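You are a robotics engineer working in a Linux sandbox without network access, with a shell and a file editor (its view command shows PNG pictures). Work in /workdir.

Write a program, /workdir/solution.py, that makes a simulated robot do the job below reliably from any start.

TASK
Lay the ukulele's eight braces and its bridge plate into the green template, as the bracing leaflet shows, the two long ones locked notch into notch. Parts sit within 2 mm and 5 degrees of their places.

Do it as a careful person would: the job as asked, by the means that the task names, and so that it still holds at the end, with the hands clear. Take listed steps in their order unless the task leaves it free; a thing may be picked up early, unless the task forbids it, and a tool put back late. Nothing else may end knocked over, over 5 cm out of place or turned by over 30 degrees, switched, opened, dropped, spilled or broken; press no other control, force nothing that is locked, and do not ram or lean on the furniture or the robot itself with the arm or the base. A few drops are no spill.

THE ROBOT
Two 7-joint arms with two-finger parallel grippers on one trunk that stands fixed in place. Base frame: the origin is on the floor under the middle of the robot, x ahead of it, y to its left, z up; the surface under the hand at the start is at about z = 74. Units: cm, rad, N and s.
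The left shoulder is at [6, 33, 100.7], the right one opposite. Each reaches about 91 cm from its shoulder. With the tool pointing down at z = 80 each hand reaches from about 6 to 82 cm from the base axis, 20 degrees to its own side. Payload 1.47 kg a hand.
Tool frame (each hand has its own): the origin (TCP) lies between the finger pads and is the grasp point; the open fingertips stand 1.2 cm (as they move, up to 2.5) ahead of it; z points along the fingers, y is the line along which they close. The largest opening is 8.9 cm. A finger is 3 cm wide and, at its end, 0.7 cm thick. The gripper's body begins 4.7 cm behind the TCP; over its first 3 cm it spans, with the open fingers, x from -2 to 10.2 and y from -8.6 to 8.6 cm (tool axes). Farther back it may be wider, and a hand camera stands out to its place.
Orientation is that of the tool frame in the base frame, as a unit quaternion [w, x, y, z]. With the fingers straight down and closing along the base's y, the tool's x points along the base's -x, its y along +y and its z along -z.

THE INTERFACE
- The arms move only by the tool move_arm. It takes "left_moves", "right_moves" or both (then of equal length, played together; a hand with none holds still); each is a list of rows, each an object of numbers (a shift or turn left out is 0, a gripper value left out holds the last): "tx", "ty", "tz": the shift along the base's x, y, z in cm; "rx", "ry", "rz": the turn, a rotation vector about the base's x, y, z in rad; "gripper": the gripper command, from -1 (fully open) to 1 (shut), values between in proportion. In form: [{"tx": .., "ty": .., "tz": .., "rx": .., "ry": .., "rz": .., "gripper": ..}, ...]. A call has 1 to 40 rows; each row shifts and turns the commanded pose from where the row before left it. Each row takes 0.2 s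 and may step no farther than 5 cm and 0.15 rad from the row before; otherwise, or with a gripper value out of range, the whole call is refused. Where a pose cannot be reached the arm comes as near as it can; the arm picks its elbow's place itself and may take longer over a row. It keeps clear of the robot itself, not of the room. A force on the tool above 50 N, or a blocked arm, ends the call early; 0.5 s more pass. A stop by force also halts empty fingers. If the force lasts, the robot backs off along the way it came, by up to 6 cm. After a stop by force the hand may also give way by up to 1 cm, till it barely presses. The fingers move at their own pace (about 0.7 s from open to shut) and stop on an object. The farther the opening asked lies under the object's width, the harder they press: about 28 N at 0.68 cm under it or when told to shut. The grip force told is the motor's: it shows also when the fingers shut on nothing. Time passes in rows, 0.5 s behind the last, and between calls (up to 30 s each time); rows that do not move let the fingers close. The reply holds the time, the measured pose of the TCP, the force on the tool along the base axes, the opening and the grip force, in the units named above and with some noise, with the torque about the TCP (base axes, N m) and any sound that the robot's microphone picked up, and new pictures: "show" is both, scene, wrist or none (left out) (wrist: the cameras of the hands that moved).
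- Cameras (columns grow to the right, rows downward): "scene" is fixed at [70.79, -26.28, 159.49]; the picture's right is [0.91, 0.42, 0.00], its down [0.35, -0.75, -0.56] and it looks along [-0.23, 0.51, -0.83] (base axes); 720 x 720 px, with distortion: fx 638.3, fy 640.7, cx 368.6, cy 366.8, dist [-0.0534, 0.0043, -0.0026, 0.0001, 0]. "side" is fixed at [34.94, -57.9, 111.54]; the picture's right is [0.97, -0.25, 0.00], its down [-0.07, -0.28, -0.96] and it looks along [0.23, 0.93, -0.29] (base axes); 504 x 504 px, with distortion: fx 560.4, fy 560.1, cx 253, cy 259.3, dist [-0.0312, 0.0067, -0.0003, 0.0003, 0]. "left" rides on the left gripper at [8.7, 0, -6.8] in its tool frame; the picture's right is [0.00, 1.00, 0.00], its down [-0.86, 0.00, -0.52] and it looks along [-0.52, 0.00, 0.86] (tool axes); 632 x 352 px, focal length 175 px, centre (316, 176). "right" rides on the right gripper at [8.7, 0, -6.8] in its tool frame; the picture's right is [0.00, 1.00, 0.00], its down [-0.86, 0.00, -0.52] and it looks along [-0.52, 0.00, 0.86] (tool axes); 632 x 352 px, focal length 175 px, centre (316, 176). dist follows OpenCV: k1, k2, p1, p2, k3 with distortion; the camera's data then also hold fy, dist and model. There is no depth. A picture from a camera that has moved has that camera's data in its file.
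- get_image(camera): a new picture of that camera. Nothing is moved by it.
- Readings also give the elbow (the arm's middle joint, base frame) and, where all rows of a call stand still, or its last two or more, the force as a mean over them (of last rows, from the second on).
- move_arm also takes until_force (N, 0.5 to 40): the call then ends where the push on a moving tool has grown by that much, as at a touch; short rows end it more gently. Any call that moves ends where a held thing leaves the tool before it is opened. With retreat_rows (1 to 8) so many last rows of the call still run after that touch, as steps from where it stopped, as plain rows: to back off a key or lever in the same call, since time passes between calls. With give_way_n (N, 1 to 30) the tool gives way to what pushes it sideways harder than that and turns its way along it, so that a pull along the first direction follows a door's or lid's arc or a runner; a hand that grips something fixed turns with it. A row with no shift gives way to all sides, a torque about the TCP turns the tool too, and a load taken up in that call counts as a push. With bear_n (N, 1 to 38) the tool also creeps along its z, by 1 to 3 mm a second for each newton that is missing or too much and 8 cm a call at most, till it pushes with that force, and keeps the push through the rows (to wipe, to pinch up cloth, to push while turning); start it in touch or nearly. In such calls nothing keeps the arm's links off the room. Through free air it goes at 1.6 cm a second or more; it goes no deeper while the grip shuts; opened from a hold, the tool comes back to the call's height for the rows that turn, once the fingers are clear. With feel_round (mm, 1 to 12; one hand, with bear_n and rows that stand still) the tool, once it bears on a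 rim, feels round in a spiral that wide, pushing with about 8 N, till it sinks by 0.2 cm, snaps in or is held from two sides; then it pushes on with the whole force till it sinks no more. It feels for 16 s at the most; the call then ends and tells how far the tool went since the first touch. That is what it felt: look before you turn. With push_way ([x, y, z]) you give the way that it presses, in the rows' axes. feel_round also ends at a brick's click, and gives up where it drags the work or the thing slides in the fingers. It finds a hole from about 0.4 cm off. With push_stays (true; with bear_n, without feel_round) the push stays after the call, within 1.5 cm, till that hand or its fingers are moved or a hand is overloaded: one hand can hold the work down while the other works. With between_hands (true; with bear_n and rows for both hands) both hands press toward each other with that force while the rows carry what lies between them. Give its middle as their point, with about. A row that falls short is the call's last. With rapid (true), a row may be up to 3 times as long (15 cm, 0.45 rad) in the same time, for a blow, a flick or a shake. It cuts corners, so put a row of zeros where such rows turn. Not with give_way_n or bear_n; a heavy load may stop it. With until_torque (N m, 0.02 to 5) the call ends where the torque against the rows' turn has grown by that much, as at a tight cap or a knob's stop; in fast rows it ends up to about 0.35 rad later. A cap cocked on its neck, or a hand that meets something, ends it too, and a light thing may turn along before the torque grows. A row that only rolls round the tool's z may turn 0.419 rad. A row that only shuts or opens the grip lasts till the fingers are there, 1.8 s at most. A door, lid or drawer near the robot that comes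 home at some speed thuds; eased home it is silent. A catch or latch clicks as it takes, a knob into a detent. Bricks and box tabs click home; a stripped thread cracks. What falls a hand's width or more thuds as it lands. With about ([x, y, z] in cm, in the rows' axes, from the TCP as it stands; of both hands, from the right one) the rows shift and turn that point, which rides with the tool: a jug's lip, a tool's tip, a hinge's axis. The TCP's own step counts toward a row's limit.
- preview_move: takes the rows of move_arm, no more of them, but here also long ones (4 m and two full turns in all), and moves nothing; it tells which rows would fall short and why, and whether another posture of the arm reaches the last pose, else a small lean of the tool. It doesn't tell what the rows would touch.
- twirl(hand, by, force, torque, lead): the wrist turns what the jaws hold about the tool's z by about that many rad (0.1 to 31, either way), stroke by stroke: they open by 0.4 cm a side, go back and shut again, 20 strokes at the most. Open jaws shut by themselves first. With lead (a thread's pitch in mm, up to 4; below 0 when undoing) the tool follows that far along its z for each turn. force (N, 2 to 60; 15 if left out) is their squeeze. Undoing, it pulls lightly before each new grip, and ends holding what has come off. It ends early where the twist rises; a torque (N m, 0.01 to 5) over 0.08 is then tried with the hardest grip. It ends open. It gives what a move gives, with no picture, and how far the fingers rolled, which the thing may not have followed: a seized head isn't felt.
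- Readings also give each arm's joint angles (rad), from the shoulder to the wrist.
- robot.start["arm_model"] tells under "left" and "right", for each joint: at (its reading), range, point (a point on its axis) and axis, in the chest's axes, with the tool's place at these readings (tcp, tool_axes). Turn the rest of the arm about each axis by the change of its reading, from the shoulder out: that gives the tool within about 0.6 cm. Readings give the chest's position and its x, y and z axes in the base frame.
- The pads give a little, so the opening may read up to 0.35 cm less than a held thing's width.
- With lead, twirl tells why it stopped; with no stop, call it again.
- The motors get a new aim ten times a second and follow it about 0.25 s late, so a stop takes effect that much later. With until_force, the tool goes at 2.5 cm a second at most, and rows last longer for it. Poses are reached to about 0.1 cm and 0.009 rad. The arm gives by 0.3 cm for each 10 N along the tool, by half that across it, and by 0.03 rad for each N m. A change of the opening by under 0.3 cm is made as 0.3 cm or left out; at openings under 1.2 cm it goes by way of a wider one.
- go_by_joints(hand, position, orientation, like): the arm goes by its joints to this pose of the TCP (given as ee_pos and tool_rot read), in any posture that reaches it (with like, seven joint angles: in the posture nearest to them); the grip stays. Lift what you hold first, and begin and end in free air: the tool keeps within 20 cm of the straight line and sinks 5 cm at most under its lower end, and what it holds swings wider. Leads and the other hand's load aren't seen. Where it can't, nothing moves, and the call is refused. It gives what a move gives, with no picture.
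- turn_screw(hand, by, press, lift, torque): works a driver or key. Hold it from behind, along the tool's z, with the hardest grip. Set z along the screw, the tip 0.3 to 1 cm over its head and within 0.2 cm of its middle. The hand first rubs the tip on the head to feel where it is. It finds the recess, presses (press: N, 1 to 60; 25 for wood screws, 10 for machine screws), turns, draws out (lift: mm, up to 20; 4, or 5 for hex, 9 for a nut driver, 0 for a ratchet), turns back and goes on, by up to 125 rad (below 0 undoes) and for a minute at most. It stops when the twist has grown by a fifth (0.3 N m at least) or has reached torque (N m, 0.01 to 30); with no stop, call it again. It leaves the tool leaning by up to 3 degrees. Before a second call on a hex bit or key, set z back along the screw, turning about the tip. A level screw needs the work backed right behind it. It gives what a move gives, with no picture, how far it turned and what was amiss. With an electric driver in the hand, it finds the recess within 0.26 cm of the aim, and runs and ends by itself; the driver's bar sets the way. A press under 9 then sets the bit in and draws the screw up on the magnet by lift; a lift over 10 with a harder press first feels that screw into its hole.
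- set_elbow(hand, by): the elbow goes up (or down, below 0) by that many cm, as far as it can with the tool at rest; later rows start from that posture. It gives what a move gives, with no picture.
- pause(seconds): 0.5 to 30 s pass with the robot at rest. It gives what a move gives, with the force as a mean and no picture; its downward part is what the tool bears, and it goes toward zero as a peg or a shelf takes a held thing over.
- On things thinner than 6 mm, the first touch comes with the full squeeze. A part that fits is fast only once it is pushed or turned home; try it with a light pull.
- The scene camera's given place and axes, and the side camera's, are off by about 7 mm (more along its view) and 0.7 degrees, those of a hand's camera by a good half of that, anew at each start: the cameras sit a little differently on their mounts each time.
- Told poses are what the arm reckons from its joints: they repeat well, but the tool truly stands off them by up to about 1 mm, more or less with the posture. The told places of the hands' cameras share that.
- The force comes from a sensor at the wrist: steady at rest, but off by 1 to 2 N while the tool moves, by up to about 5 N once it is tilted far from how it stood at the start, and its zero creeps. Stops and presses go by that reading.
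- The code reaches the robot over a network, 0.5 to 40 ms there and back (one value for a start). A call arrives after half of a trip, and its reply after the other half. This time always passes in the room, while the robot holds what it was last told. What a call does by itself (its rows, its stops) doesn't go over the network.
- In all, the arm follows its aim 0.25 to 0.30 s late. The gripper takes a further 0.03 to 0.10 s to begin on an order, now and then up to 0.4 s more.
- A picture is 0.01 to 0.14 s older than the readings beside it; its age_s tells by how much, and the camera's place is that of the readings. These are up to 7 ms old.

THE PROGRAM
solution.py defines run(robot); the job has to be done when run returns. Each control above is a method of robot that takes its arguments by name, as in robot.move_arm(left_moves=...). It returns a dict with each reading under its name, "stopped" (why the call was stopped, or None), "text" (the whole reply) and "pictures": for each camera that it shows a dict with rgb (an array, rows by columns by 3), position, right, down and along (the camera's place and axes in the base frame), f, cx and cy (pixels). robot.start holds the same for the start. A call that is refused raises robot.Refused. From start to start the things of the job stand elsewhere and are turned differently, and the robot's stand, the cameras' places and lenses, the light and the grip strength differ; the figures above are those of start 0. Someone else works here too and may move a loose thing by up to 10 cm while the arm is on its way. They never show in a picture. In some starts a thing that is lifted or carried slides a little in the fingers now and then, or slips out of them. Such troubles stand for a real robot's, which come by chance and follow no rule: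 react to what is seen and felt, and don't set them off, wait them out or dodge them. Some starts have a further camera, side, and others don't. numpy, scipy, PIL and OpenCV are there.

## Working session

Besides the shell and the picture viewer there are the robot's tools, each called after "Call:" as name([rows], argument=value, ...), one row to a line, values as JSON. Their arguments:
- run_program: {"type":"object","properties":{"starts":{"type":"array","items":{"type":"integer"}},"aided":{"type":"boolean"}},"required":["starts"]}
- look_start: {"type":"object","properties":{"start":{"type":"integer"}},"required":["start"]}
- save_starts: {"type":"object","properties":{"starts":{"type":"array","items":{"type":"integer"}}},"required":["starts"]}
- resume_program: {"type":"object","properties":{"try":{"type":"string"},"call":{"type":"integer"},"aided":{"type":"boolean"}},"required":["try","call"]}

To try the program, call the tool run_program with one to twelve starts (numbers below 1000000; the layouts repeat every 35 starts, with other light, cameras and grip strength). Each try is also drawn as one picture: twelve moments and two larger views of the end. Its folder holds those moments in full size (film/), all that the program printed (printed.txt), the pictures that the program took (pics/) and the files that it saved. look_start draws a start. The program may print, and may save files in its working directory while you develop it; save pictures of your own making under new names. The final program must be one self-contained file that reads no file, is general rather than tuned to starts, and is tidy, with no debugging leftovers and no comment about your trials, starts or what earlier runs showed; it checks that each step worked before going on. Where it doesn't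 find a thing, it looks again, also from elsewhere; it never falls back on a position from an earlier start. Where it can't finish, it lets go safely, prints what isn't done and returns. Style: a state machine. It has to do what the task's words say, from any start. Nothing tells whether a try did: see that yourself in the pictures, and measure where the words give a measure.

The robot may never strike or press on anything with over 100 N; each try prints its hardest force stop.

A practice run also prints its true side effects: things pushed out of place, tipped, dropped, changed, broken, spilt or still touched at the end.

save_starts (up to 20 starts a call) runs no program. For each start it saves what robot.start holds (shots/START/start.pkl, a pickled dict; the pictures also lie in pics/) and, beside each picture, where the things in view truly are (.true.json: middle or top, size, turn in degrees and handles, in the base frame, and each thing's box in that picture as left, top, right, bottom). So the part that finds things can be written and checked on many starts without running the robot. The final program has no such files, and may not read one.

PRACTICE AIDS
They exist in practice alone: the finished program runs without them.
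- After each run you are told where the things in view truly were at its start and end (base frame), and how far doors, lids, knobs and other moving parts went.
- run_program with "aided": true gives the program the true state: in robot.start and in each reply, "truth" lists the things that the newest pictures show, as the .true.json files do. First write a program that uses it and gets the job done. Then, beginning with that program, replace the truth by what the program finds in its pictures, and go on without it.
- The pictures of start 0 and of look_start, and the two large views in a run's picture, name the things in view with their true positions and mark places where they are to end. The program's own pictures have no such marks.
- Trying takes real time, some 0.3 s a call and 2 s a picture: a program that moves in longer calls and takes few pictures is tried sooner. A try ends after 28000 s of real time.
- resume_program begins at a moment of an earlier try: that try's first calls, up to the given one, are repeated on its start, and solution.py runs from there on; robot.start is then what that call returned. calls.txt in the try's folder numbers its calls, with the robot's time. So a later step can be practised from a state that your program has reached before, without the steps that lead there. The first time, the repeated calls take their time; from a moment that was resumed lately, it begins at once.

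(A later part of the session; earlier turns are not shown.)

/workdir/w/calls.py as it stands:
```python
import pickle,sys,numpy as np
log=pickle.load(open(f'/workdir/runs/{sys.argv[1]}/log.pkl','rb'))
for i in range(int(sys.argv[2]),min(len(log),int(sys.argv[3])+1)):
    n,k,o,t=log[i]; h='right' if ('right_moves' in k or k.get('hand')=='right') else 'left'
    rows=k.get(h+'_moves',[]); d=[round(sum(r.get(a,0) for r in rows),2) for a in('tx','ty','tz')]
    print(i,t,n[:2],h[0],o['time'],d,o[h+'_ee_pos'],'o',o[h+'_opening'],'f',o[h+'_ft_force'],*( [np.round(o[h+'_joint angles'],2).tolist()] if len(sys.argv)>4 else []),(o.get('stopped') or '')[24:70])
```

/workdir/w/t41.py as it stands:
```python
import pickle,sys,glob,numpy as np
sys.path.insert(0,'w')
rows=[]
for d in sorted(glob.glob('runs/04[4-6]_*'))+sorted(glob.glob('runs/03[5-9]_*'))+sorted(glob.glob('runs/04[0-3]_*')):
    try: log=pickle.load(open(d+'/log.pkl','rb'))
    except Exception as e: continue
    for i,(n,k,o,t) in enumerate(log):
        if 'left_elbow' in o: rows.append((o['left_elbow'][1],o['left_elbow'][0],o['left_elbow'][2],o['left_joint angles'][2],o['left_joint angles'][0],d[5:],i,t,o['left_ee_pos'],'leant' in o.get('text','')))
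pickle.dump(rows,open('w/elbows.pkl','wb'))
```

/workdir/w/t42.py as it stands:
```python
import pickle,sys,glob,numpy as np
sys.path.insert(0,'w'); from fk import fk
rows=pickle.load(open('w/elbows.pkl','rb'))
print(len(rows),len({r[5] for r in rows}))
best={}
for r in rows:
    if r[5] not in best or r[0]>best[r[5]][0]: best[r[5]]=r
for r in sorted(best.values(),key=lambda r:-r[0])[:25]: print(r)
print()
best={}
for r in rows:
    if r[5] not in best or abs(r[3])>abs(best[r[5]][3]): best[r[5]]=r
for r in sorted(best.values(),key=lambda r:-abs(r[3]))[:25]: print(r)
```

Call:
run_program(starts=[145,149,13,16,6,205,155,156,157,158,159,160], aided=true)

```text
start 145: the program ran to its end; ended at 512 s after 276 calls; force stops 0; side effects: none; picture: runs/047_start145/film.png
truly, at the start (base frame, cm): lower cross brace middle [68.6, 59.4, 74.7], turned -10.0 degrees; upper cross brace middle [62.9, 53.9, 74.7], turned 1.0 degrees; transverse bar middle [61.0, 50.7, 74.8], turned 0.0 degrees; neck brace middle [67.5, 46.4, 74.4], turned -17.0 degrees; long tone bar middle [38.3, 11.6, 74.6], turned -3.0 degrees; short tone bar middle [34.8, -6.0, 74.6], turned 156.0 degrees; finger brace middle [54.5, -2.2, 74.5], turned -68.0 degrees; finger brace middle [53.3, -8.3, 74.5], turned -25.0 degrees; bridge plate middle [72.9, -5.8, 75.0], turned 31.0 degrees; white plug middle [52.0, -18.4, 74.5], turned 90.0 degrees; white plug middle [52.0, -22.6, 74.5], turned 90.0 degrees; white lead middle [62.0, -20.4, 74.2]; plate rest middle [72.9, -5.8, 74.4], turned -59.0 degrees; yellow plug middle [48.9, -31.9, 74.5], turned 0.0 degrees; yellow plug middle [53.1, -31.9, 74.5], turned 0.0 degrees
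truly, at the end (base frame, cm): lower cross brace middle [63.4, 24.2, 76.6], turned -45.0 degrees; upper cross brace middle [60.6, 24.2, 76.6], turned -135.0 degrees; transverse bar middle [62.0, 36.8, 76.6], turned 0.0 degrees; neck brace middle [62.0, 39.4, 76.2], turned 0.0 degrees; long tone bar middle [61.6, 14.7, 76.5], turned -14.0 degrees; short tone bar middle [61.4, 11.3, 76.4], turned 166.0 degrees; finger brace middle [69.4, 21.9, 76.4], turned 45.0 degrees; finger brace middle [54.6, 21.9, 76.4], turned -45.0 degrees; bridge plate middle [61.9, 19.9, 76.1], turned -90.0 degrees; yellow lead middle [51.1, -41.0, 74.2]; yellow plug middle [48.9, -31.9, 74.5], turned 0.0 degrees; yellow plug middle [53.1, -31.9, 74.5], turned 0.0 degrees; white plug middle [52.0, -22.6, 74.5], turned 90.0 degrees; white plug middle [52.0, -18.4, 74.5], turned 90.0 degrees; bracing leaflet middle [87.7, 24.0, 87.3], turned -91.0 degrees; white lead middle [62.0, -20.4, 74.2]

start 149: the program ran to its end; ended at 546 s after 284 calls; force stops 0; side effects: none; picture: runs/047_start149/film.png
truly, at the start (base frame, cm): lower cross brace middle [70.9, 61.2, 74.7], turned -176.0 degrees; upper cross brace middle [60.6, 54.1, 74.7], turned -4.0 degrees; transverse bar middle [58.1, 50.5, 74.8], turned -4.0 degrees; neck brace middle [59.9, 46.2, 74.4], turned -10.0 degrees; long tone bar middle [40.2, 0.3, 74.6], turned 94.0 degrees; short tone bar middle [64.6, -4.5, 74.6], turned -87.0 degrees; finger brace middle [55.5, -9.8, 74.5], turned 42.0 degrees; finger brace middle [74.9, -2.1, 74.5], turned 169.0 degrees; bridge plate middle [80.9, -2.8, 75.0], turned -13.0 degrees; white plug middle [52.0, -18.4, 74.5], turned 90.0 degrees; white plug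 middle [52.0, -22.6, 74.5], turned 90.0 degrees; white lead middle [62.0, -20.5, 74.2]; yellow plug middle [48.9, -32.0, 74.5], turned 0.0 degrees; yellow plug middle [53.1, -32.0, 74.5], turned 0.0 degrees; plate rest middle [80.9, -2.8, 74.4], turned -103.0 degrees
truly, at the end (base frame, cm): lower cross brace middle [63.4, 24.3, 76.6], turned -45.0 degrees; upper cross brace middle [60.5, 24.2, 76.6], turned -135.0 degrees; transverse bar middle [62.0, 36.7, 76.6], turned 0.0 degrees; neck brace middle [62.1, 39.4, 76.2], turned 0.0 degrees; long tone bar middle [61.7, 14.7, 76.5], turned 166.0 degrees; short tone bar middle [61.5, 11.3, 76.4], turned -14.0 degrees; finger brace middle [69.4, 21.8, 76.4], turned -135.0 degrees; finger brace middle [54.6, 21.8, 76.4], turned 135.0 degrees; bridge plate middle [62.0, 19.9, 76.1], turned -90.0 degrees; yellow lead middle [51.0, -41.0, 74.2]; yellow plug middle [48.9, -32.0, 74.5], turned 0.0 degrees; yellow plug middle [53.1, -32.0, 74.5], turned 0.0 degrees; white plug middle [52.0, -22.6, 74.5], turned 90.0 degrees; bracing leaflet middle [86.0, 25.9, 87.3], turned -89.0 degrees; white plug middle [52.0, -18.4, 74.5], turned 90.0 degrees; white lead middle [62.0, -20.5, 74.2]

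start 13: the program ran to its end; ended at 615 s after 320 calls; force stops 0; side effects: none; picture: runs/047_start13/film.png
truly, at the start (base frame, cm): lower cross brace middle [59.5, 66.3, 74.7], turned 179.0 degrees; upper cross brace middle [67.0, 60.2, 74.7], turned 11.0 degrees; transverse bar middle [61.2, 55.1, 74.8], turned 2.0 degrees; neck brace middle [63.3, 50.1, 74.4], turned -2.0 degrees; long tone bar middle [58.3, 5.6, 74.6], turned 23.0 degrees; short tone bar middle [48.1, -2.9, 74.6], turned -172.0 degrees; finger brace middle [64.3, -2.9, 74.5], turned 126.0 degrees; finger brace middle [37.5, 25.3, 74.5], turned -44.0 degrees; bridge plate middle [69.7, -2.0, 75.0], turned 10.0 degrees; white plug middle [52.0, -13.4, 74.5], turned 90.0 degrees; white plug middle [52.0, -17.6, 74.5], turned 90.0 degrees; yellow plug middle [48.9, -26.9, 74.5], turned 0.0 degrees; white lead middle [62.0, -15.4, 74.2]; yellow plug middle [53.1, -26.9, 74.5], turned 0.0 degrees
truly, at the end (base frame, cm): lower cross brace middle [63.4, 29.3, 76.6], turned -45.0 degrees; upper cross brace middle [60.5, 29.3, 76.6], turned -135.0 degrees; transverse bar middle [62.1, 41.8, 76.6], turned 0.0 degrees; neck brace middle [62.0, 44.4, 76.2], turned 0.0 degrees; long tone bar middle [61.7, 19.7, 76.5], turned 166.0 degrees; short tone bar middle [61.5, 16.3, 76.4], turned -14.0 degrees; finger brace middle [54.6, 26.9, 76.4], turned 135.0 degrees; finger brace middle [69.4, 26.9, 76.4], turned 45.0 degrees; bridge plate middle [62.0, 24.9, 76.1], turned -90.0 degrees; yellow lead middle [51.1, -36.0, 74.2]; yellow plug middle [48.9, -26.9, 74.5], turned 0.0 degrees; yellow plug middle [53.1, -26.9, 74.5], turned 0.0 degrees; bracing leaflet middle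 [85.6, 29.2, 87.3], turned -90.0 degrees; white plug middle [52.0, -17.6, 74.5], turned 90.0 degrees; white plug middle [52.0, -13.4, 74.5], turned 90.0 degrees; white lead middle [62.0, -15.4, 74.2]

start 16: the program ran to its end; ended at 513 s after 280 calls; force stops 0; side effects: none; picture: runs/047_start16/film.png
truly, at the start (base frame, cm): lower cross brace middle [54.7, 60.5, 74.7], turned -3.0 degrees; upper cross brace middle [60.4, 54.7, 74.7], turned -2.0 degrees; transverse bar middle [57.4, 49.1, 74.8], turned -2.0 degrees; neck brace middle [72.9, 47.1, 74.4], turned -145.0 degrees; long tone bar middle [66.5, 4.2, 74.6], turned 174.0 degrees; short tone bar middle [56.9, -3.8, 74.6], turned -96.0 degrees; finger brace middle [40.3, 5.5, 74.5], turned -5.0 degrees; finger brace middle [47.1, -0.8, 74.5], turned -41.0 degrees; bridge plate middle [69.2, -6.0, 75.0], turned 10.0 degrees; white plug middle [52.0, -18.4, 74.5], turned 90.0 degrees; plate rest middle [69.2, -6.0, 74.4], turned -80.0 degrees; white plug middle [52.0, -22.6, 74.5], turned 90.0 degrees; white lead middle [62.0, -20.4, 74.2]; yellow plug middle [48.9, -31.9, 74.5], turned 0.0 degrees; yellow plug middle [53.1, -31.9, 74.5], turned 0.0 degrees
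truly, at the end (base frame, cm): lower cross brace middle [63.4, 24.3, 76.6], turned -45.0 degrees; upper cross brace middle [60.6, 24.2, 76.6], turned -135.0 degrees; transverse bar middle [62.0, 36.8, 76.6], turned 0.0 degrees; neck brace middle [62.1, 39.5, 76.2], turned -180.0 degrees; long tone bar middle [61.7, 14.7, 76.5], turned 166.0 degrees; short tone bar middle [61.5, 11.3, 76.4], turned -14.0 degrees; finger brace middle [69.5, 22.0, 76.4], turned 46.0 degrees; finger brace middle [54.6, 21.9, 76.4], turned -45.0 degrees; bridge plate middle [62.1, 19.9, 76.1], turned -90.0 degrees; yellow lead middle [51.1, -41.0, 74.2]; yellow plug middle [48.9, -31.9, 74.5], turned 0.0 degrees; yellow plug middle [53.1, -31.9, 74.5], turned 0.0 degrees; white plug middle [52.0, -22.6, 74.5], turned 90.0 degrees; white plug middle [52.0, -18.4, 74.5], turned 90.0 degrees; bracing leaflet middle [88.4, 24.5, 87.3], turned -90.0 degrees; white lead middle [62.0, -20.4, 74.2]

start 6: the program ran to its end; ended at 690 s after 353 calls; force stops 0; side effects: none; picture: runs/047_start6/film.png
truly, at the start (base frame, cm): lower cross brace middle [77.2, 54.0, 74.7], turned 4.0 degrees; upper cross brace middle [53.7, 53.6, 74.7], turned 0.0 degrees; transverse bar middle [60.8, 49.9, 74.8], turned 1.0 degrees; neck brace middle [56.3, 45.4, 74.4], turned -11.0 degrees; long tone bar middle [45.6, -14.5, 74.6], turned -11.0 degrees; short tone bar middle [87.7, -7.5, 74.6], turned -96.0 degrees; finger brace middle [41.7, 7.7, 74.5], turned 103.0 degrees; finger brace middle [49.3, -1.9, 74.5], turned -66.0 degrees; bridge plate middle [65.5, -8.4, 75.0], turned -26.0 degrees; white plug middle [52.0, -18.4, 74.5], turned 90.0 degrees; white plug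 middle [52.0, -22.6, 74.5], turned 90.0 degrees; plate rest middle [65.5, -8.4, 74.4], turned -116.0 degrees; white lead middle [62.0, -20.5, 74.2]
truly, at the end (base frame, cm): lower cross brace middle [63.4, 24.2, 76.6], turned -45.0 degrees; upper cross brace middle [60.6, 24.2, 76.6], turned -135.0 degrees; transverse bar middle [62.1, 36.7, 76.6], turned 0.0 degrees; neck brace middle [62.1, 39.4, 76.2], turned 0.0 degrees; long tone bar middle [61.7, 14.7, 76.5], turned -14.0 degrees; short tone bar middle [61.5, 11.3, 76.4], turned 166.0 degrees; finger brace middle [69.5, 21.8, 76.4], turned -135.0 degrees; finger brace middle [54.6, 21.9, 76.4], turned -45.0 degrees; bridge plate middle [62.1, 19.9, 76.1], turned -90.0 degrees; yellow lead middle [51.0, -41.0, 74.2]; yellow plug middle [48.9, -32.0, 74.5], turned 0.0 degrees; yellow plug middle [53.1, -32.0, 74.5], turned 0.0 degrees; white plug middle [51.9, -22.6, 74.5], turned 90.0 degrees; white plug middle [52.0, -18.4, 74.5], turned 90.0 degrees; bracing leaflet middle [87.0, 22.0, 87.3], turned -86.0 degrees; white lead middle [62.0, -20.5, 74.2]

start 205: the program ran to its end; ended at 573 s after 304 calls; force stops 0; side effects: none; picture: runs/047_start205/film.png
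truly, at the start (base frame, cm): lower cross brace middle [60.8, 64.7, 74.7], turned -10.0 degrees; upper cross brace middle [73.1, 60.4, 74.7], turned 0.0 degrees; transverse bar middle [55.8, 57.5, 74.8], turned -2.0 degrees; neck brace middle [67.6, 50.5, 74.4], turned -14.0 degrees; long tone bar middle [76.9, 18.3, 74.6], turned -90.0 degrees; short tone bar middle [58.4, 4.6, 74.6], turned -61.0 degrees; finger brace middle [51.2, 2.9, 74.5], turned 18.0 degrees; finger brace middle [62.8, -8.2, 74.5], turned 16.0 degrees; bridge plate middle [73.5, 1.5, 75.0], turned -29.0 degrees; white plug middle [52.0, -13.4, 74.5], turned 90.0 degrees; white plug middle [52.0, -17.6, 74.5], turned 90.0 degrees; white lead middle [62.0, -15.4, 74.2]; yellow plug middle [48.9, -26.9, 74.5], turned 0.0 degrees
truly, at the end (base frame, cm): lower cross brace middle [63.4, 29.2, 76.6], turned -45.0 degrees; upper cross brace middle [60.5, 29.2, 76.6], turned -135.0 degrees; transverse bar middle [62.0, 41.8, 76.6], turned 0.0 degrees; neck brace middle [62.1, 44.4, 76.2], turned 0.0 degrees; long tone bar middle [61.7, 19.7, 76.5], turned -14.0 degrees; short tone bar middle [61.5, 16.4, 76.4], turned -14.0 degrees; finger brace middle [69.4, 26.9, 76.4], turned -135.0 degrees; finger brace middle [54.6, 26.9, 76.4], turned 135.0 degrees; bridge plate middle [62.0, 24.9, 76.1], turned -90.0 degrees; yellow lead middle [51.1, -36.0, 74.2]; yellow plug middle [48.9, -26.9, 74.5], turned 0.0 degrees; yellow plug middle [53.1, -26.9, 74.5], turned 0.0 degrees; white plug middle [52.0, -17.6, 74.5], turned 90.0 degrees; bracing leaflet middle [88.4, 29.5, 87.3], turned -90.0 degrees; white plug middle [52.0, -13.4, 74.5], turned 90.0 degrees; white lead middle [62.0, -15.4,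 74.2]

start 155: the program ran to its end; ended at 539 s after 292 calls; force stops 0; side effects: none; picture: runs/047_start155/film.png
truly, at the start (base frame, cm): lower cross brace middle [66.3, 58.9, 74.7], turned 11.0 degrees; upper cross brace middle [59.6, 54.1, 74.7], turned 3.0 degrees; transverse bar middle [58.0, 50.5, 74.8], turned -4.0 degrees; neck brace middle [67.5, 45.5, 74.4], turned 13.0 degrees; long tone bar middle [37.8, 4.5, 74.6], turned 104.0 degrees; short tone bar middle [44.7, 5.0, 74.6], turned 116.0 degrees; finger brace middle [72.1, 0.4, 74.5], turned -64.0 degrees; finger brace middle [77.5, -7.9, 74.5], turned -45.0 degrees; bridge plate middle [63.6, -2.2, 75.0], turned 28.0 degrees; white plug middle [52.0, -18.4, 74.5], turned 90.0 degrees; plate rest middle [63.6, -2.2, 74.4], turned -62.0 degrees; white plug middle [52.0, -22.6, 74.5], turned 90.0 degrees; white lead middle [62.0, -20.4, 74.2]; yellow plug middle [48.9, -31.9, 74.5], turned 0.0 degrees; yellow plug middle [53.1, -31.9, 74.5], turned 0.0 degrees
truly, at the end (base frame, cm): lower cross brace middle [63.4, 24.3, 76.6], turned -45.0 degrees; upper cross brace middle [60.6, 24.2, 76.6], turned -135.0 degrees; transverse bar middle [62.1, 36.8, 76.6], turned 0.0 degrees; neck brace middle [62.0, 39.5, 76.2], turned 0.0 degrees; long tone bar middle [61.7, 14.7, 76.5], turned 166.0 degrees; short tone bar middle [61.5, 11.3, 76.4], turned 166.0 degrees; finger brace middle [69.4, 21.9, 76.4], turned 45.0 degrees; finger brace middle [54.6, 21.9, 76.4], turned -45.0 degrees; bridge plate middle [62.0, 19.9, 76.1], turned -90.0 degrees; yellow lead middle [51.1, -41.0, 74.2]; yellow plug middle [48.9, -31.9, 74.5], turned 0.0 degrees; yellow plug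 middle [53.1, -31.9, 74.5], turned 0.0 degrees; white plug middle [52.0, -22.6, 74.5], turned 90.0 degrees; white plug middle [52.0, -18.4, 74.5], turned 90.0 degrees; bracing leaflet middle [86.7, 24.4, 87.3], turned -90.0 degrees; white lead middle [62.0, -20.4, 74.2]

start 156: the program ran to its end; ended at 632 s after 331 calls; force stops 0; side effects: none; picture: runs/047_start156/film.png
truly, at the start (base frame, cm): lower cross brace middle [54.7, 60.5, 74.7], turned -3.0 degrees; upper cross brace middle [60.4, 54.7, 74.7], turned -2.0 degrees; transverse bar middle [57.4, 49.1, 74.8], turned -2.0 degrees; neck brace middle [72.9, 47.1, 74.4], turned -145.0 degrees; long tone bar middle [66.5, 4.1, 74.6], turned 174.0 degrees; short tone bar middle [56.9, -3.8, 74.6], turned -96.0 degrees; finger brace middle [40.3, 5.5, 74.5], turned -5.0 degrees; finger brace middle [47.1, -0.8, 74.5], turned -41.0 degrees; bridge plate middle [69.2, -6.0, 75.0], turned 10.0 degrees; white plug middle [52.0, -18.4, 74.5], turned 90.0 degrees; white plug middle [52.0, -22.6, 74.5], turned 90.0 degrees; white lead middle [62.0, -20.5, 74.2]; plate rest middle [69.2, -6.0, 74.4], turned -80.0 degrees; yellow plug middle [48.9, -32.0, 74.5], turned 0.0 degrees; yellow plug middle [53.1, -32.0, 74.5], turned 0.0 degrees
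truly, at the end (base frame, cm): lower cross brace middle [63.5, 24.3, 76.6], turned -45.0 degrees; upper cross brace middle [60.6, 24.3, 76.6], turned -135.0 degrees; transverse bar middle [62.1, 36.7, 76.6], turned 0.0 degrees; neck brace middle [62.1, 39.4, 76.2], turned 180.0 degrees; long tone bar middle [61.7, 14.7, 76.5], turned 166.0 degrees; short tone bar middle [61.5, 11.3, 76.4], turned -14.0 degrees; finger brace middle [69.4, 21.8, 76.4], turned 45.0 degrees; finger brace middle [54.6, 21.9, 76.4], turned -45.0 degrees; bridge plate middle [62.0, 19.9, 76.1], turned -90.0 degrees; yellow lead middle [51.0, -41.0, 74.2]; yellow plug middle [48.9, -32.0, 74.5], turned 0.0 degrees; yellow plug middle [53.1, -32.0, 74.5], turned 0.0 degrees; white plug middle [52.0, -22.6, 74.5], turned 90.0 degrees; white plug middle [52.0, -18.4, 74.5], turned 90.0 degrees; bracing leaflet middle [88.4, 24.5, 87.3], turned -90.0 degrees; white lead middle [62.0, -20.5, 74.2]

start 157: the program ran to its end; ended at 509 s after 283 calls; force stops 0; side effects: none; picture: runs/047_start157/film.png
truly, at the start (base frame, cm): lower cross brace middle [58.8, 61.3, 74.7], turned 2.0 degrees; upper cross brace middle [53.0, 54.5, 74.7], turned 3.0 degrees; transverse bar middle [60.9, 51.4, 74.8], turned 0.0 degrees; neck brace middle [40.3, 41.2, 74.4], turned 179.0 degrees; long tone bar middle [38.3, 3.0, 74.6], turned -163.0 degrees; short tone bar middle [75.3, -6.6, 74.6], turned 82.0 degrees; finger brace middle [38.5, -4.8, 74.5], turned 33.0 degrees; finger brace middle [58.7, -13.1, 74.5], turned -105.0 degrees; bridge plate middle [62.1, -2.9, 75.0], turned 5.0 degrees; plate rest middle [62.1, -2.9, 74.4], turned -85.0 degrees; white plug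 middle [52.0, -18.4, 74.5], turned 90.0 degrees; white plug middle [52.0, -22.6, 74.5], turned 90.0 degrees; white lead middle [62.0, -20.5, 74.2]
truly, at the end (base frame, cm): lower cross brace middle [63.4, 24.2, 76.6], turned -45.0 degrees; upper cross brace middle [60.6, 24.2, 76.6], turned -135.0 degrees; transverse bar middle [62.1, 36.7, 76.6], turned 0.0 degrees; neck brace middle [62.1, 39.4, 76.2], turned -180.0 degrees; long tone bar middle [61.7, 14.7, 76.5], turned -14.0 degrees; short tone bar middle [61.5, 11.3, 76.4], turned 166.0 degrees; finger brace middle [69.4, 21.9, 76.4], turned -135.0 degrees; finger brace middle [54.6, 21.9, 76.4], turned -45.0 degrees; bridge plate middle [62.1, 19.9, 76.1], turned -90.0 degrees; yellow lead middle [51.0, -41.0, 74.2]; yellow plug middle [48.9, -32.0, 74.5], turned 0.0 degrees; yellow plug middle [53.1, -32.0, 74.5], turned 0.0 degrees; white plug middle [52.0, -22.6, 74.5], turned 90.0 degrees; white plug middle [52.0, -18.4, 74.5], turned 90.0 degrees; bracing leaflet middle [87.1, 25.8, 87.3], turned -89.0 degrees; white lead middle [62.0, -20.5, 74.2]

start 158: the program ran to its end; ended at 553 s after 297 calls; force stops 0; side effects: none; picture: runs/047_start158/film.png
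truly, at the start (base frame, cm): lower cross brace middle [67.3, 59.1, 74.7], turned -2.0 degrees; upper cross brace middle [61.9, 53.8, 74.7], turned 2.0 degrees; transverse bar middle [70.7, 49.6, 74.8], turned -5.0 degrees; neck brace middle [41.0, 41.2, 74.4], turned -46.0 degrees; long tone bar middle [65.1, -8.0, 74.6], turned 81.0 degrees; short tone bar middle [50.4, -3.3, 74.6], turned 12.0 degrees; finger brace middle [58.0, -12.7, 74.5], turned -179.0 degrees; finger brace middle [83.2, -5.8, 74.5], turned -131.0 degrees; bridge plate middle [72.6, 0.8, 75.0], turned -14.0 degrees; yellow lead middle [51.0, -41.0, 74.2]; yellow plug middle [53.1, -32.0, 74.5], turned 0.0 degrees; yellow plug middle [48.9, -32.0, 74.5], turned 0.0 degrees; wiring chart middle [88.4, -51.0, 87.3], turned -90.0 degrees; white plug middle [52.0, -22.6, 74.5], turned 90.0 degrees
truly, at the end (base frame, cm): lower cross brace middle [63.4, 24.3, 76.6], turned -45.0 degrees; upper cross brace middle [60.5, 24.2, 76.6], turned -135.0 degrees; transverse bar middle [62.1, 36.7, 76.6], turned 0.0 degrees; neck brace middle [62.1, 39.4, 76.2], turned 0.0 degrees; long tone bar middle [61.7, 14.7, 76.5], turned 166.0 degrees; short tone bar middle [61.5, 11.3, 76.4], turned 166.0 degrees; finger brace middle [69.4, 21.8, 76.4], turned -135.0 degrees; finger brace middle [54.5, 22.0, 76.4], turned -45.0 degrees; bridge plate middle [62.1, 19.9, 76.1], turned -90.0 degrees; yellow lead middle [51.0, -41.0, 74.2]; yellow plug middle [48.9, -32.0, 74.5], turned 0.0 degrees; yellow plug middle [53.1, -32.0, 74.5], turned 0.0 degrees; white plug middle [52.0, -22.6, 74.5], turned 90.0 degrees; white plug middle [52.0, -18.4, 74.5], turned 90.0 degrees; bracing leaflet middle [87.4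, 19.4, 87.3], turned -89.0 degrees; white lead middle [62.0, -20.5, 74.2]

start 159: the program ran to its end; ended at 535 s after 284 calls; force stops 0; side effects: none; picture: runs/047_start159/film.png
truly, at the start (base frame, cm): lower cross brace middle [49.5, 57.7, 74.7], turned -177.0 degrees; upper cross brace middle [62.9, 53.6, 74.7], turned 7.0 degrees; transverse bar middle [61.2, 46.9, 74.8], turned -10.0 degrees; neck brace middle [75.9, 60.5, 74.4], turned 168.0 degrees; long tone bar middle [42.8, 6.9, 74.6], turned 151.0 degrees; short tone bar middle [39.3, -7.3, 74.6], turned -29.0 degrees; finger brace middle [54.9, 1.2, 74.5], turned -113.0 degrees; finger brace middle [44.5, 1.0, 74.5], turned -174.0 degrees; bridge plate middle [69.4, -4.1, 75.0], turned -19.0 degrees; white plug middle [52.0, -18.4, 74.5], turned 90.0 degrees; white plug middle [52.0, -22.6, 74.5], turned 90.0 degrees; plate rest middle [69.4, -4.1, 74.4], turned -109.0 degrees; white lead middle [62.0, -20.4, 74.2]; yellow plug middle [48.9, -31.9, 74.5], turned 0.0 degrees; yellow plug middle [53.1, -31.9, 74.5], turned 0.0 degrees
truly, at the end (base frame, cm): lower cross brace middle [63.4, 24.2, 76.6], turned -45.0 degrees; upper cross brace middle [60.5, 24.2, 76.6], turned -135.0 degrees; transverse bar middle [62.0, 36.7, 76.6], turned 0.0 degrees; neck brace middle [62.0, 39.4, 76.2], turned 180.0 degrees; long tone bar middle [61.7, 14.7, 76.5], turned 166.0 degrees; short tone bar middle [61.5, 11.3, 76.4], turned -14.0 degrees; finger brace middle [54.6, 21.9, 76.4], turned -45.0 degrees; finger brace middle [69.4, 21.9, 76.4], turned 45.0 degrees; bridge plate middle [62.0, 19.9, 76.1], turned -90.0 degrees; yellow lead middle [51.1, -41.0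, 74.2]; yellow plug middle [48.9, -31.9, 74.5], turned 0.0 degrees; yellow plug middle [53.1, -31.9, 74.5], turned 0.0 degrees; white plug middle [52.0, -22.6, 74.5], turned 90.0 degrees; white plug middle [52.0, -18.4, 74.5], turned 90.0 degrees; bracing leaflet middle [87.8, 24.2, 87.3], turned -90.0 degrees; white lead middle [62.0, -20.4, 74.2]

start 160: the program ran to its end; ended at 572 s after 312 calls; force stops 0; side effects: none; picture: runs/047_start160/film.png
truly, at the start (base frame, cm): lower cross brace middle [58.9, 58.2, 74.7], turned -4.0 degrees; upper cross brace middle [60.0, 54.3, 74.7], turned -3.0 degrees; transverse bar middle [58.3, 51.3, 74.8], turned 0.0 degrees; neck brace middle [54.6, 45.4, 74.4], turned -12.0 degrees; long tone bar middle [45.3, 24.2, 74.6], turned 106.0 degrees; short tone bar middle [82.9, -4.6, 74.6], turned -155.0 degrees; finger brace middle [55.5, -7.7, 74.5], turned -122.0 degrees; finger brace middle [64.9, 3.0, 74.5], turned 9.0 degrees; bridge plate middle [64.8, -8.0, 75.0], turned 34.0 degrees; plate rest middle [64.8, -8.0, 74.4], turned -56.0 degrees; white plug middle [52.0, -18.4, 74.5], turned 90.0 degrees; white plug middle [52.0, -22.6, 74.5], turned 90.0 degrees; white lead middle [62.0, -20.5, 74.2]; yellow plug middle [53.1, -32.0, 74.5], turned 0.0 degrees; yellow plug middle [48.9, -32.0, 74.5], turned 0.0 degrees
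truly, at the end (base frame, cm): lower cross brace middle [63.4, 24.2, 76.6], turned -45.0 degrees; upper cross brace middle [60.6, 24.2, 76.6], turned -135.0 degrees; transverse bar middle [62.0, 36.7, 76.6], turned 0.0 degrees; neck brace middle [62.1, 39.4, 76.2], turned 0.0 degrees; long tone bar middle [61.7, 14.7, 76.5], turned 166.0 degrees; short tone bar middle [61.5, 11.3, 76.4], turned -14.0 degrees; finger brace middle [69.4, 21.9, 76.4], turned 46.0 degrees; finger brace middle [54.6, 21.9, 76.4], turned 135.0 degrees; bridge plate middle [62.1, 19.9, 76.1], turned -90.0 degrees; yellow lead middle [51.0, -41.0, 74.2]; yellow plug middle [48.9, -32.0, 74.5], turned 0.0 degrees; yellow plug middle [53.1, -32.0, 74.5], turned 0.0 degrees; white plug middle [52.0, -22.6, 74.5], turned 90.0 degrees; white plug middle [52.0, -18.4, 74.5], turned 90.0 degrees; bracing leaflet middle [86.8, 22.9, 87.3], turned -90.0 degrees; white lead middle [62.0, -20.5, 74.2]
```

```bash
cd /workdir && python3 w/sum.py 047 2>&1 | cut -c1-260 | head -70; sed -i "s/for d in sorted.*/for d in sorted(glob.glob('runs\/047_*')):/" w/t41.py; python3 w/t41.py; python3 w/t42.py | cut -c1-150 | (head -9; echo; tail -12 | head -6)
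```

```text
== 047_start6 ALL SEATED
ok ok 
> 93 drag neck brace N8.7 n6.8 n7.1 n7.3 DRAG [-5.9  1.1  0. ] [-5.6  1.1  0. ] [ 2.51 -1.05  7.31]
ok ok  <set_> ok ok 
> 201 drag short tone N7.8 n7.5 n7.5 n7.7 DRAG [ -6.2 -12.6   0. ] [-2.7 -4.9 -0.3] [-1.79  2.92  7.7 ]
off [ 0.3 -1.4] 0.18 
> 214 examine short tone POSTURES 0.52 0.89 0.21 0.49 PROP -0.00 0.90 TRUE [86.8, -12.2, 74.3] -99.0 90 FOUND  lying [ 86.8 -12.2  74.3] 82 0 0.9 
SEEN short to 0.0 -0.1 -0.0 yaw-0 tilt 90; 
> 222 drag short tone down [-0.06 -0.03 -0.26] N8.5 n7.2 n7.4 DRAG [-12.   -0.3   0. ] [-3.7 -0.1 -0.1] [ 3.43 -0.32  7.43]
SEEN short to 0.4 -0.0 -0.0 yaw-0 tilt 90;  <set_> aside [ 0.08 -0.    0.63]  <set_> SEEN short to 0.1 0.0 -0.0 yaw0 tilt 90; 
> 259 hand_over short tone MET True 0.61 [0.21 2.03 0.01]  <set_> 
> 278 examine short tone POSTURES 1.00 0.54 0.53 0.53 PROP 0.03 1.00 TRUE [39.0, -0.4, 74.6] 180.0 0 F 
ok ok ok iiiiiiiii
== 047_start13 ALL SEATED
<set_> ok A..R -0.08 0.16 0.56 F-0,-2,4 | W-0.18 ok 
> 107 drag neck brace N9.6 n9.9 n9.7 DRAG [2.  2.2 0. ] [ 2.2  2.1 -0. ] [-2.91 -2.9   9.67]
ok ok  <set_> STOP 166 set_aside row 8 (right hand): the held thing left the tool
 <drop> 
> 168 examine bridge pla POSTURES 0.80 0.22 PROP 0.69 0.89 TRUE [51.1, 4.4, 74.5] -13.0 15 FOUND stray  [51.   4.3 74.5] 76 16 0.89 
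SEEN bridge p 0.1 -0.0 0.0 yaw1 tilt 15; down [ 0.09 -0.05 -0.29]  <set_> 
> 187 examine bridge pla POSTURES 0.97 0.26 PROP 0.10 0.95 TRUE [41.9, 4.6, 74.2] -15.0 0 F 
ok ok ok SEEN finger b -0.1 -0.3 0.1 yaw0 tilt 0;  <set_> ok ok iiiiiiiii
== 047_start16 ALL SEATED
<set_> ok ok ok ok  <set_> aside [ 0.1  -0.02  0.22] WRONG WIDTH 0.0
 <miss> 
> 167 examine bridge pla POSTURES 0.96 0.24 PROP 0.03 0.97 TRUE [45.4, -10.6, 74.2] 10.0 0 F 
ok ok ok ok ok iiiiiiiii
== 047_start145 ALL SEATED
<set_> ok ok ok ok down [-0.08  0.01 -0.32]  <set_> ok SEEN long ton -0.3 0.1 0.1 yaw-1 tilt 0; ok ok ok ok iiiiiiiii
== 047_start149 ALL SEATED
SEEN lower cr -0.3 0.1 -0.0 yaw0 tilt 0;  <set_> ok A..R -0.01 0.12 0.51 F-1,-1,3 | W-0.18 ok ok ok SEEN bridge p 0.3 -0.1 0.0 yaw-0 tilt 0;  <set_> ok ok ok ok  <set_> ok iiiiiiiii
== 047_start155 ALL SEATED
SEEN lower cr 0.3 -0.1 -0.0 yaw-0 tilt 0; ok ok ok ok STOP 149 align row 5 (left hand): the held thing left the tool
 <drop> 
> 151 examine bridge pla POSTURES 0.84 0.23 PROP -0.11 0.88 TRUE [64.2, -0.5, 75.0] 5.0 0 F 
off [-0.1  0. ] 0.62 ok ok ok  <set_> ok  <set_> ok iiiiiiiii
== 047_start156 ALL SEATED
<set_> REFUSED set_aside go_by_joints it found no way there; nothing moved
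REFUSED set_aside go_by_joints it found no way there; nothing moved
REFUSED set_aside go_by_joints it found no way there; nothing moved
ok ok ok ok  <set_> STOP 164 align row 18 (left hand): the held thing left the tool
 <drop> 
> 166 examine bridge pla TRUE [61.8, 20.4, 76.5] -87.0 0 FOUND stray  [61.8 20.3 76.5] 4 1 0.68 
 <set_> 
> 187 examine bridge pla POSTURES 0.94 0.25 PROP 0.03 0.94 TRUE [39.1, 17.6, 74.2] -86.0 0 F 
PRESS -0.03
PRESS -0.04
ok off [-0.1  0. ] 0.5 SEEN long ton 0.5 0.1 -0.0 yaw0 tilt 0; 
> 224 drag long tone  N8.0 n8.2 n8.1 n7.8 DRAG [ 5.4 -2.6  0. ] [ 5.3 -2.3 -0. ] [-3.08  0.98  7.84]
off [0.6 0.1] 1.0 ok ok ok ok iiiiiiiii
== 047_start157 ALL SEATED
<set_> ok ok ok ok ok ok  <set_> ok ok ok iiiiiiiii
== 047_start158 ALL SEATED
<set_> ok off [0.  0.1] 0.67 ok ok ok down [-0.12 -0.16 -0.32]  <set_> ok ok ok ok  <set_> ok iiiiiiiii
== 047_start159 ALL SEATED
ok ok 
> 99 drag neck brace N8.3 n7.3 n7.1 DRAG [-1.5 -3.7  0. ] [-1.3 -3.4 -0.1] [0.67 2.54 7.14]
ok ok  <set_> ok ok ok ok ok iiiiiiiii
== 047_start160 ALL SEATED
ok ok ok ok  <set_> ok ok  <set_> ok STOP 251 align row 13 (left hand): the held thing left the tool
 <drop> 
> 253 examine finger bra POSTURES 1.00 0.73 0.69 0.74 PROP 0.11 1.00 TRUE [60.3, 2.4, 74.5] -65.0 0 TRUE [64.9, 3.0, 74.5] 9.0 0 F F 
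ok ok iiiiiiiii
== 047_start205 ALL SEATED
ok SEEN upper cr 0.3 0.0 -0.0 yaw0 tilt 0; ok ok ok down [ 0.06  0.   -0.31]  <set_> WRONG WIDTH 0.0
 <miss> 
> 157 examine bridge pla POSTURES 0.93 0.25 PROP 0.05 0.91 TRUE [45.7, -5.9, 74.2] -29.0 0 F 
ok 
> 181 drag long tone  N9.0 n7.3 n8.0 n7.4 n7.5 DRAG [ 0. -8.  0.] [ 0.3 -7.8 -0.1] [-0.13  2.85  7.55]
 <set_> ok ok ok ok iiiiiiiii
3625 12
(45.38, -2.0, 126.59, -0.464, 0.836, '047_start149', 0, '', [36.44, 28.55, 109.05], False)
(44.59, 30.7, 112.6, 0.056, -0.449, '047_start205', 66, 'take', [68.39, 60.5, 77.02], False)
(43.31, 33.18, 107.2, 0.037, -0.368, '047_start159', 116, 'take', [72.94, 57.57, 76.82], False)
(43.29, 15.31, 127.0, -2.592, 2.103, '047_start156', 45, 'set_aside', [45.46, 51.41, 77.44], False)
(42.91, 27.5, 118.79, 0.023, -0.438, '047_start155', 53, 'take', [62.57, 58.23, 77.0], False)
(42.8, 30.89, 113.79, -0.093, -0.358, '047_start13', 81, 'take', [67.43, 60.19, 76.97], False)
(42.02, 25.89, 120.91, 0.079, -0.445, '047_start16', 80, 'take', [60.73, 54.61, 77.08], False)
(41.09, 22.01, 124.5, 0.065, -0.49, '047_start157', 81, 'take', [53.43, 54.54, 76.96], False)
```

```bash
cd /workdir && python3 w/calls.py 047_start156 36 58 x 2>&1 | cut -c1-200; python3 w/calls.py 047_start145 44 58 x 2>&1 | cut -c1-200;  python3 w/t42.py | cut -c1-150 | tail -12; grep -l REFUSED runs/04[4-7]*/dev.txt
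```

```text
36 take mo l 87.6 [0, 0, 0] [61.67, 59.43, 77.37] o 0.71 f [0.3, 0.2, 0.4] [-0.07, 0.78, -0.36, 1.56, -0.06, 0.87, 2.8] 
37 take mo l 88.6 [0.0, 0.0, 2.0] [61.66, 59.4, 79.34] o 0.71 f [0.1, 0.1, -0.1] [-0.06, 0.75, -0.37, 1.55, -0.06, 0.9, 2.79] 
38 set_aside mo l 90.0 [0.0, 0.0, 8.91] [61.64, 59.41, 88.3] o 0.71 f [0.1, 0.1, -0.1] [-0.04, 0.62, -0.4, 1.49, -0.07, 1.09, 2.75] 
39 set_aside mo l 95.1 [-16.16, -19.31, 0.0] [45.49, 40.05, 88.25] o 0.71 f [0.3, 0.1, -0.1] [1.92, 0.13, -2.04, 2.36, -0.03, 0.91, 1.4] 
40 set_aside mo l 98.5 [0.0, 0.0, 0.0] [45.44, 40.1, 88.25] o 0.71 f [0.2, -0.1, -0.1] [2.04, 0.13, -2.22, 2.38, 0.12, 0.89, -0.33] 
41 set_aside mo l 102.0 [0.0, 0.0, 0.0] [45.41, 40.15, 88.26] o 0.71 f [-0.1, -0.1, -0.1] [2.21, 0.1, -2.46, 2.38, 0.26, 0.9, -2.05] 
42 set_aside mo l 102.8 [0.0, 0.0, 0.0] [45.43, 40.14, 88.25] o 0.71 f [0.1, 0.0, -0.1] [2.21, 0.1, -2.46, 2.38, 0.26, 0.9, -2.05] 
43 set_aside mo l 104.6 [0.0, 11.33, -8.82] [45.52, 51.46, 79.43] o 0.71 f [-0.2, 0.0, 0.2] [2.1, -0.27, -2.59, 2.3, -0.03, 0.68, -2.1] 
44 set_aside mo l 105.8 [0.0, 0.0, -1.1] [45.52, 51.41, 78.31] o 0.71 f [0.2, 0.2, 0.2] [2.11, -0.3, -2.59, 2.3, -0.06, 0.66, -2.09] 
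45 set_aside mo l 108.3 [0.0, 0.0, -1.8] [45.46, 51.41, 77.44] o 0.67 f [0.4, 0.1, 0.6] [2.1, -0.32, -2.59, 2.31, -0.07, 0.64, -2.08] hand): the force on the tool changed by as muc
46 set_aside mo l 109.4 [0, 0, 0] [45.47, 51.4, 77.44] o 1.91 f [0.2, 0.0, 0.2] [2.11, -0.32, -2.6, 2.31, -0.08, 0.63, -2.07] 
47 set_aside mo l 110.4 [0.05, 0.63, 4.46] [45.56, 52.05, 81.91] o 1.91 f [0.3, 0.1, 0.0] [2.04, -0.22, -2.52, 2.28, -0.02, 0.76, -2.12] 
48 approach mo l 111.2 [0.0, 0.0, 0.87] [45.55, 52.02, 82.76] o 1.91 f [0.3, 0.1, -0.2] [2.02, -0.2, -2.51, 2.27, 0.0, 0.78, -2.13] 
49 approach go l 114.7 [0, 0, 0] [45.55, 52.03, 82.75] o 1.91 f [0.3, 0.1, 0.0] [-0.44, 0.16, -0.05, 2.27, 0.18, 0.79, -2.27] 
50 approach mo l 116.3 [-0.51, -7.46, -1.24] [44.96, 44.6, 81.5] o 1.91 f [0.3, 0.2, 0.2] [-0.3, 0.06, 0.02, 2.47, -0.0, 0.61, -1.92] 
51 take mo l 117.3 [0.05, -0.26, -2.1] [45.07, 44.38, 79.4] o 1.91 f [0.2, 0.1, 0.1] [-0.3, 0.11, 0.02, 2.48, -0.0, 0.55, -1.92] 
52 take mo l 118.8 [0.0, 0.0, -2.4] [45.07, 44.37, 77.04] o 1.91 f [0.5, 0.1, 0.2] [-0.3, 0.18, 0.02, 2.48, -0.01, 0.47, -1.92] 
53 take mo l 120.0 [0, 0, 0] [45.07, 44.37, 77.04] o 0.67 f [0.2, 0.1, 0.2] [-0.3, 0.18, 0.02, 2.48, -0.01, 0.47, -1.9] 
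54 take mo l 121.0 [0.0, 0.0, 2.0] [45.04, 44.37, 79.03] o 0.67 f [0.2, 0.1, -0.3] [-0.3, 0.12, 0.02, 2.48, -0.0, 0.54, -1.91] 
55 align mo l 125.1 [9.19, -10.08, 3.1] [54.31, 34.3, 82.1] o 0.67 f [0.4, 0.0, 0.0] [0.01, 0.26, -0.04, 2.17, 0.02, 0.71, 0.32] 
56 align mo l 129.5 [9.19, -10.08, -0.02] [63.43, 24.29, 82.11] o 0.67 f [0.2, 0.0, 0.1] [0.41, 0.55, -0.3, 1.74, 0.21, 0.87, 2.37] 
57 insert mo l 130.5 [-0.64, 0.06, -1.68] [62.84, 24.4, 80.44] o 0.67 f [0.2, 0.2, 0.1] [0.57, 0.54, -0.41, 1.89, 0.03, 0.67, 2.56] 
58 insert mo l 131.2 [-0.04, -0.15, -0.3] [62.82, 24.17, 80.15] o 0.67 f [0.3, 0.0, 0.0] [0.57, 0.55, -0.4, 1.89, 0.03, 0.66, 2.56] 
44 approach go l 96.5 [0, 0, 0] [66.11, 47.28, 82.67] o 0.0 f [0.0, -0.1, -0.3] [0.56, 0.72, -0.71, 1.84, -0.59, 0.59, 1.81] 
45 approach mo l 100.8 [7.12, 10.73, -1.25] [73.18, 58.07, 81.48] o 1.8 f [-0.1, -0.2, -0.2] [-0.14, 1.11, -0.44, 0.84, 0.34, 1.21, 2.5] 
46 take mo l 102.6 [0.06, 0.04, -2.09] [73.28, 58.11, 79.48] o 1.8 f [-0.1, -0.1, 0.3] [-0.14, 1.14, -0.44, 0.84, 0.35, 1.17, 2.5] 
47 take mo l 104.9 [0.04, 0.21, -2.39] [73.31, 58.22, 76.95] o 1.8 f [-0.2, -0.3, 0.2] [-0.15, 1.18, -0.43, 0.84, 0.35, 1.13, 2.5] 
48 take mo l 106.2 [0, 0, 0] [73.32, 58.22, 76.98] o 0.71 f [0.0, -0.1, 0.5] [-0.15, 1.18, -0.43, 0.84, 0.35, 1.13, 2.5] 
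49 take mo l 107.2 [0.0, 0.0, 2.0] [73.26, 58.27, 78.94] o 0.71 f [-0.1, -0.3, -0.1] [-0.15, 1.15, -0.44, 0.84, 0.35, 1.17, 2.5] 
50 set_aside mo l 108.8 [0.0, 0.0, 3.09] [73.29, 58.32, 81.92] o 0.71 f [0.0, 0.0, 0.2] [-0.15, 1.12, -0.44, 0.81, 0.34, 1.23, 2.5] 
51 set_aside mo l 115.2 [-28.39, -18.24, 6.06] [44.99, 39.99, 88.05] o 0.71 f [-0.2, 0.1, 0.1] [0.67, -0.19, -0.82, 2.46, -0.27, 0.82, 1.26] 
52 set_aside go l 116.8 [0, 0, 0] [44.98, 40.01, 88.08] o 0.71 f [-0.3, -0.2, 0.3] [-0.14, -0.13, -0.01, 2.46, -0.08, 0.8, 1.12] 
53 set_aside mo l 120.4 [0.0, 0.0, 0.0] [44.96, 39.95, 88.11] o 0.71 f [-0.1, -0.2, 0.1] [-0.02, -0.13, -0.15, 2.46, -0.06, 0.8, -0.65] 
54 set_aside mo l 124.1 [0.0, 0.0, 0.0] [44.96, 39.96, 88.16] o 0.68 f [-0.3, -0.2, -0.1] [0.1, -0.13, -0.28, 2.44, -0.05, 0.82, -2.41] 
55 set_aside mo l 124.9 [0.0, 0.0, 0.0] [44.96, 39.97, 88.15] o 0.68 f [-0.1, -0.3, -0.1] [0.1, -0.13, -0.28, 2.44, -0.05, 0.82, -2.41] 
56 set_aside go l 125.7 [0, 0, 0] [44.96, 39.97, 88.15] o 0.68 f [-0.2, -0.3, 0.0] [0.1, -0.13, -0.28, 2.44, -0.05, 0.82, -2.41] 
57 set_aside mo l 128.0 [0.0, 8.51, -9.14] [45.03, 48.44, 79.02] o 0.68 f [-0.2, -0.1, 0.2] [0.07, 0.18, -0.44, 2.43, 0.14, 0.55, -2.75] 
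58 set_aside mo l 129.2 [0.0, 0.0, -1.1] [45.05, 48.44, 77.87] o 0.68 f [-0.1, -0.1, 0.4] [0.06, 0.21, -0.42, 2.43, 0.17, 0.52, -2.77] 
(43.19, 15.31, 127.11, -2.595, 2.11, '047_start156', 46, 'set_aside', [45.47, 51.4, 77.44], False)
(35.21, 10.69, 130.0, -1.332, 1.321, '047_start157', 51, 'set_aside', [41.79, 32.64, 79.35], False)
(32.92, 11.81, 129.9, -1.297, 1.082, '047_start16', 45, 'set_aside', [44.97, 44.64, 82.36], False)
(31.9, 13.39, 129.5, -1.171, 0.857, '047_start13', 44, 'set_aside', [44.97, 49.73, 82.32], False)
(25.89, 23.5, 123.69, -0.846, 0.597, '047_start205', 38, 'approach', [58.54, 52.6, 82.83], False)
(37.29, 6.69, 130.08, -0.815, 0.668, '047_start145', 51, 'set_aside', [44.99, 39.99, 88.05], False)
(27.11, 7.12, 129.89, 0.745, -1.126, '047_start6', 0, '', [46.05, 44.59, 103.06], False)
(20.4, 30.11, 112.82, -0.625, 0.597, '047_start155', 235, 'insert', [69.95, 22.04, 80.01], False)
(26.91, 5.59, 129.79, 0.562, -1.038, '047_start160', 0, '', [43.02, 47.49, 106.07], False)
(34.3, 32.3, 114.6, -0.511, 0.049, '047_start159', 110, 'approach', [74.35, 55.67, 88.26], False)
(19.79, 22.8, 121.42, -0.501, 0.785, '047_start158', 216, 'align', [61.37, 11.29, 81.97], False)
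(35.4, 11.7, 129.81, -0.492, 0.005, '047_start149', 48, 'set_aside', [41.36, 51.72, 81.75], False)
runs/044_start16/dev.txt
runs/047_start156/dev.txt
```

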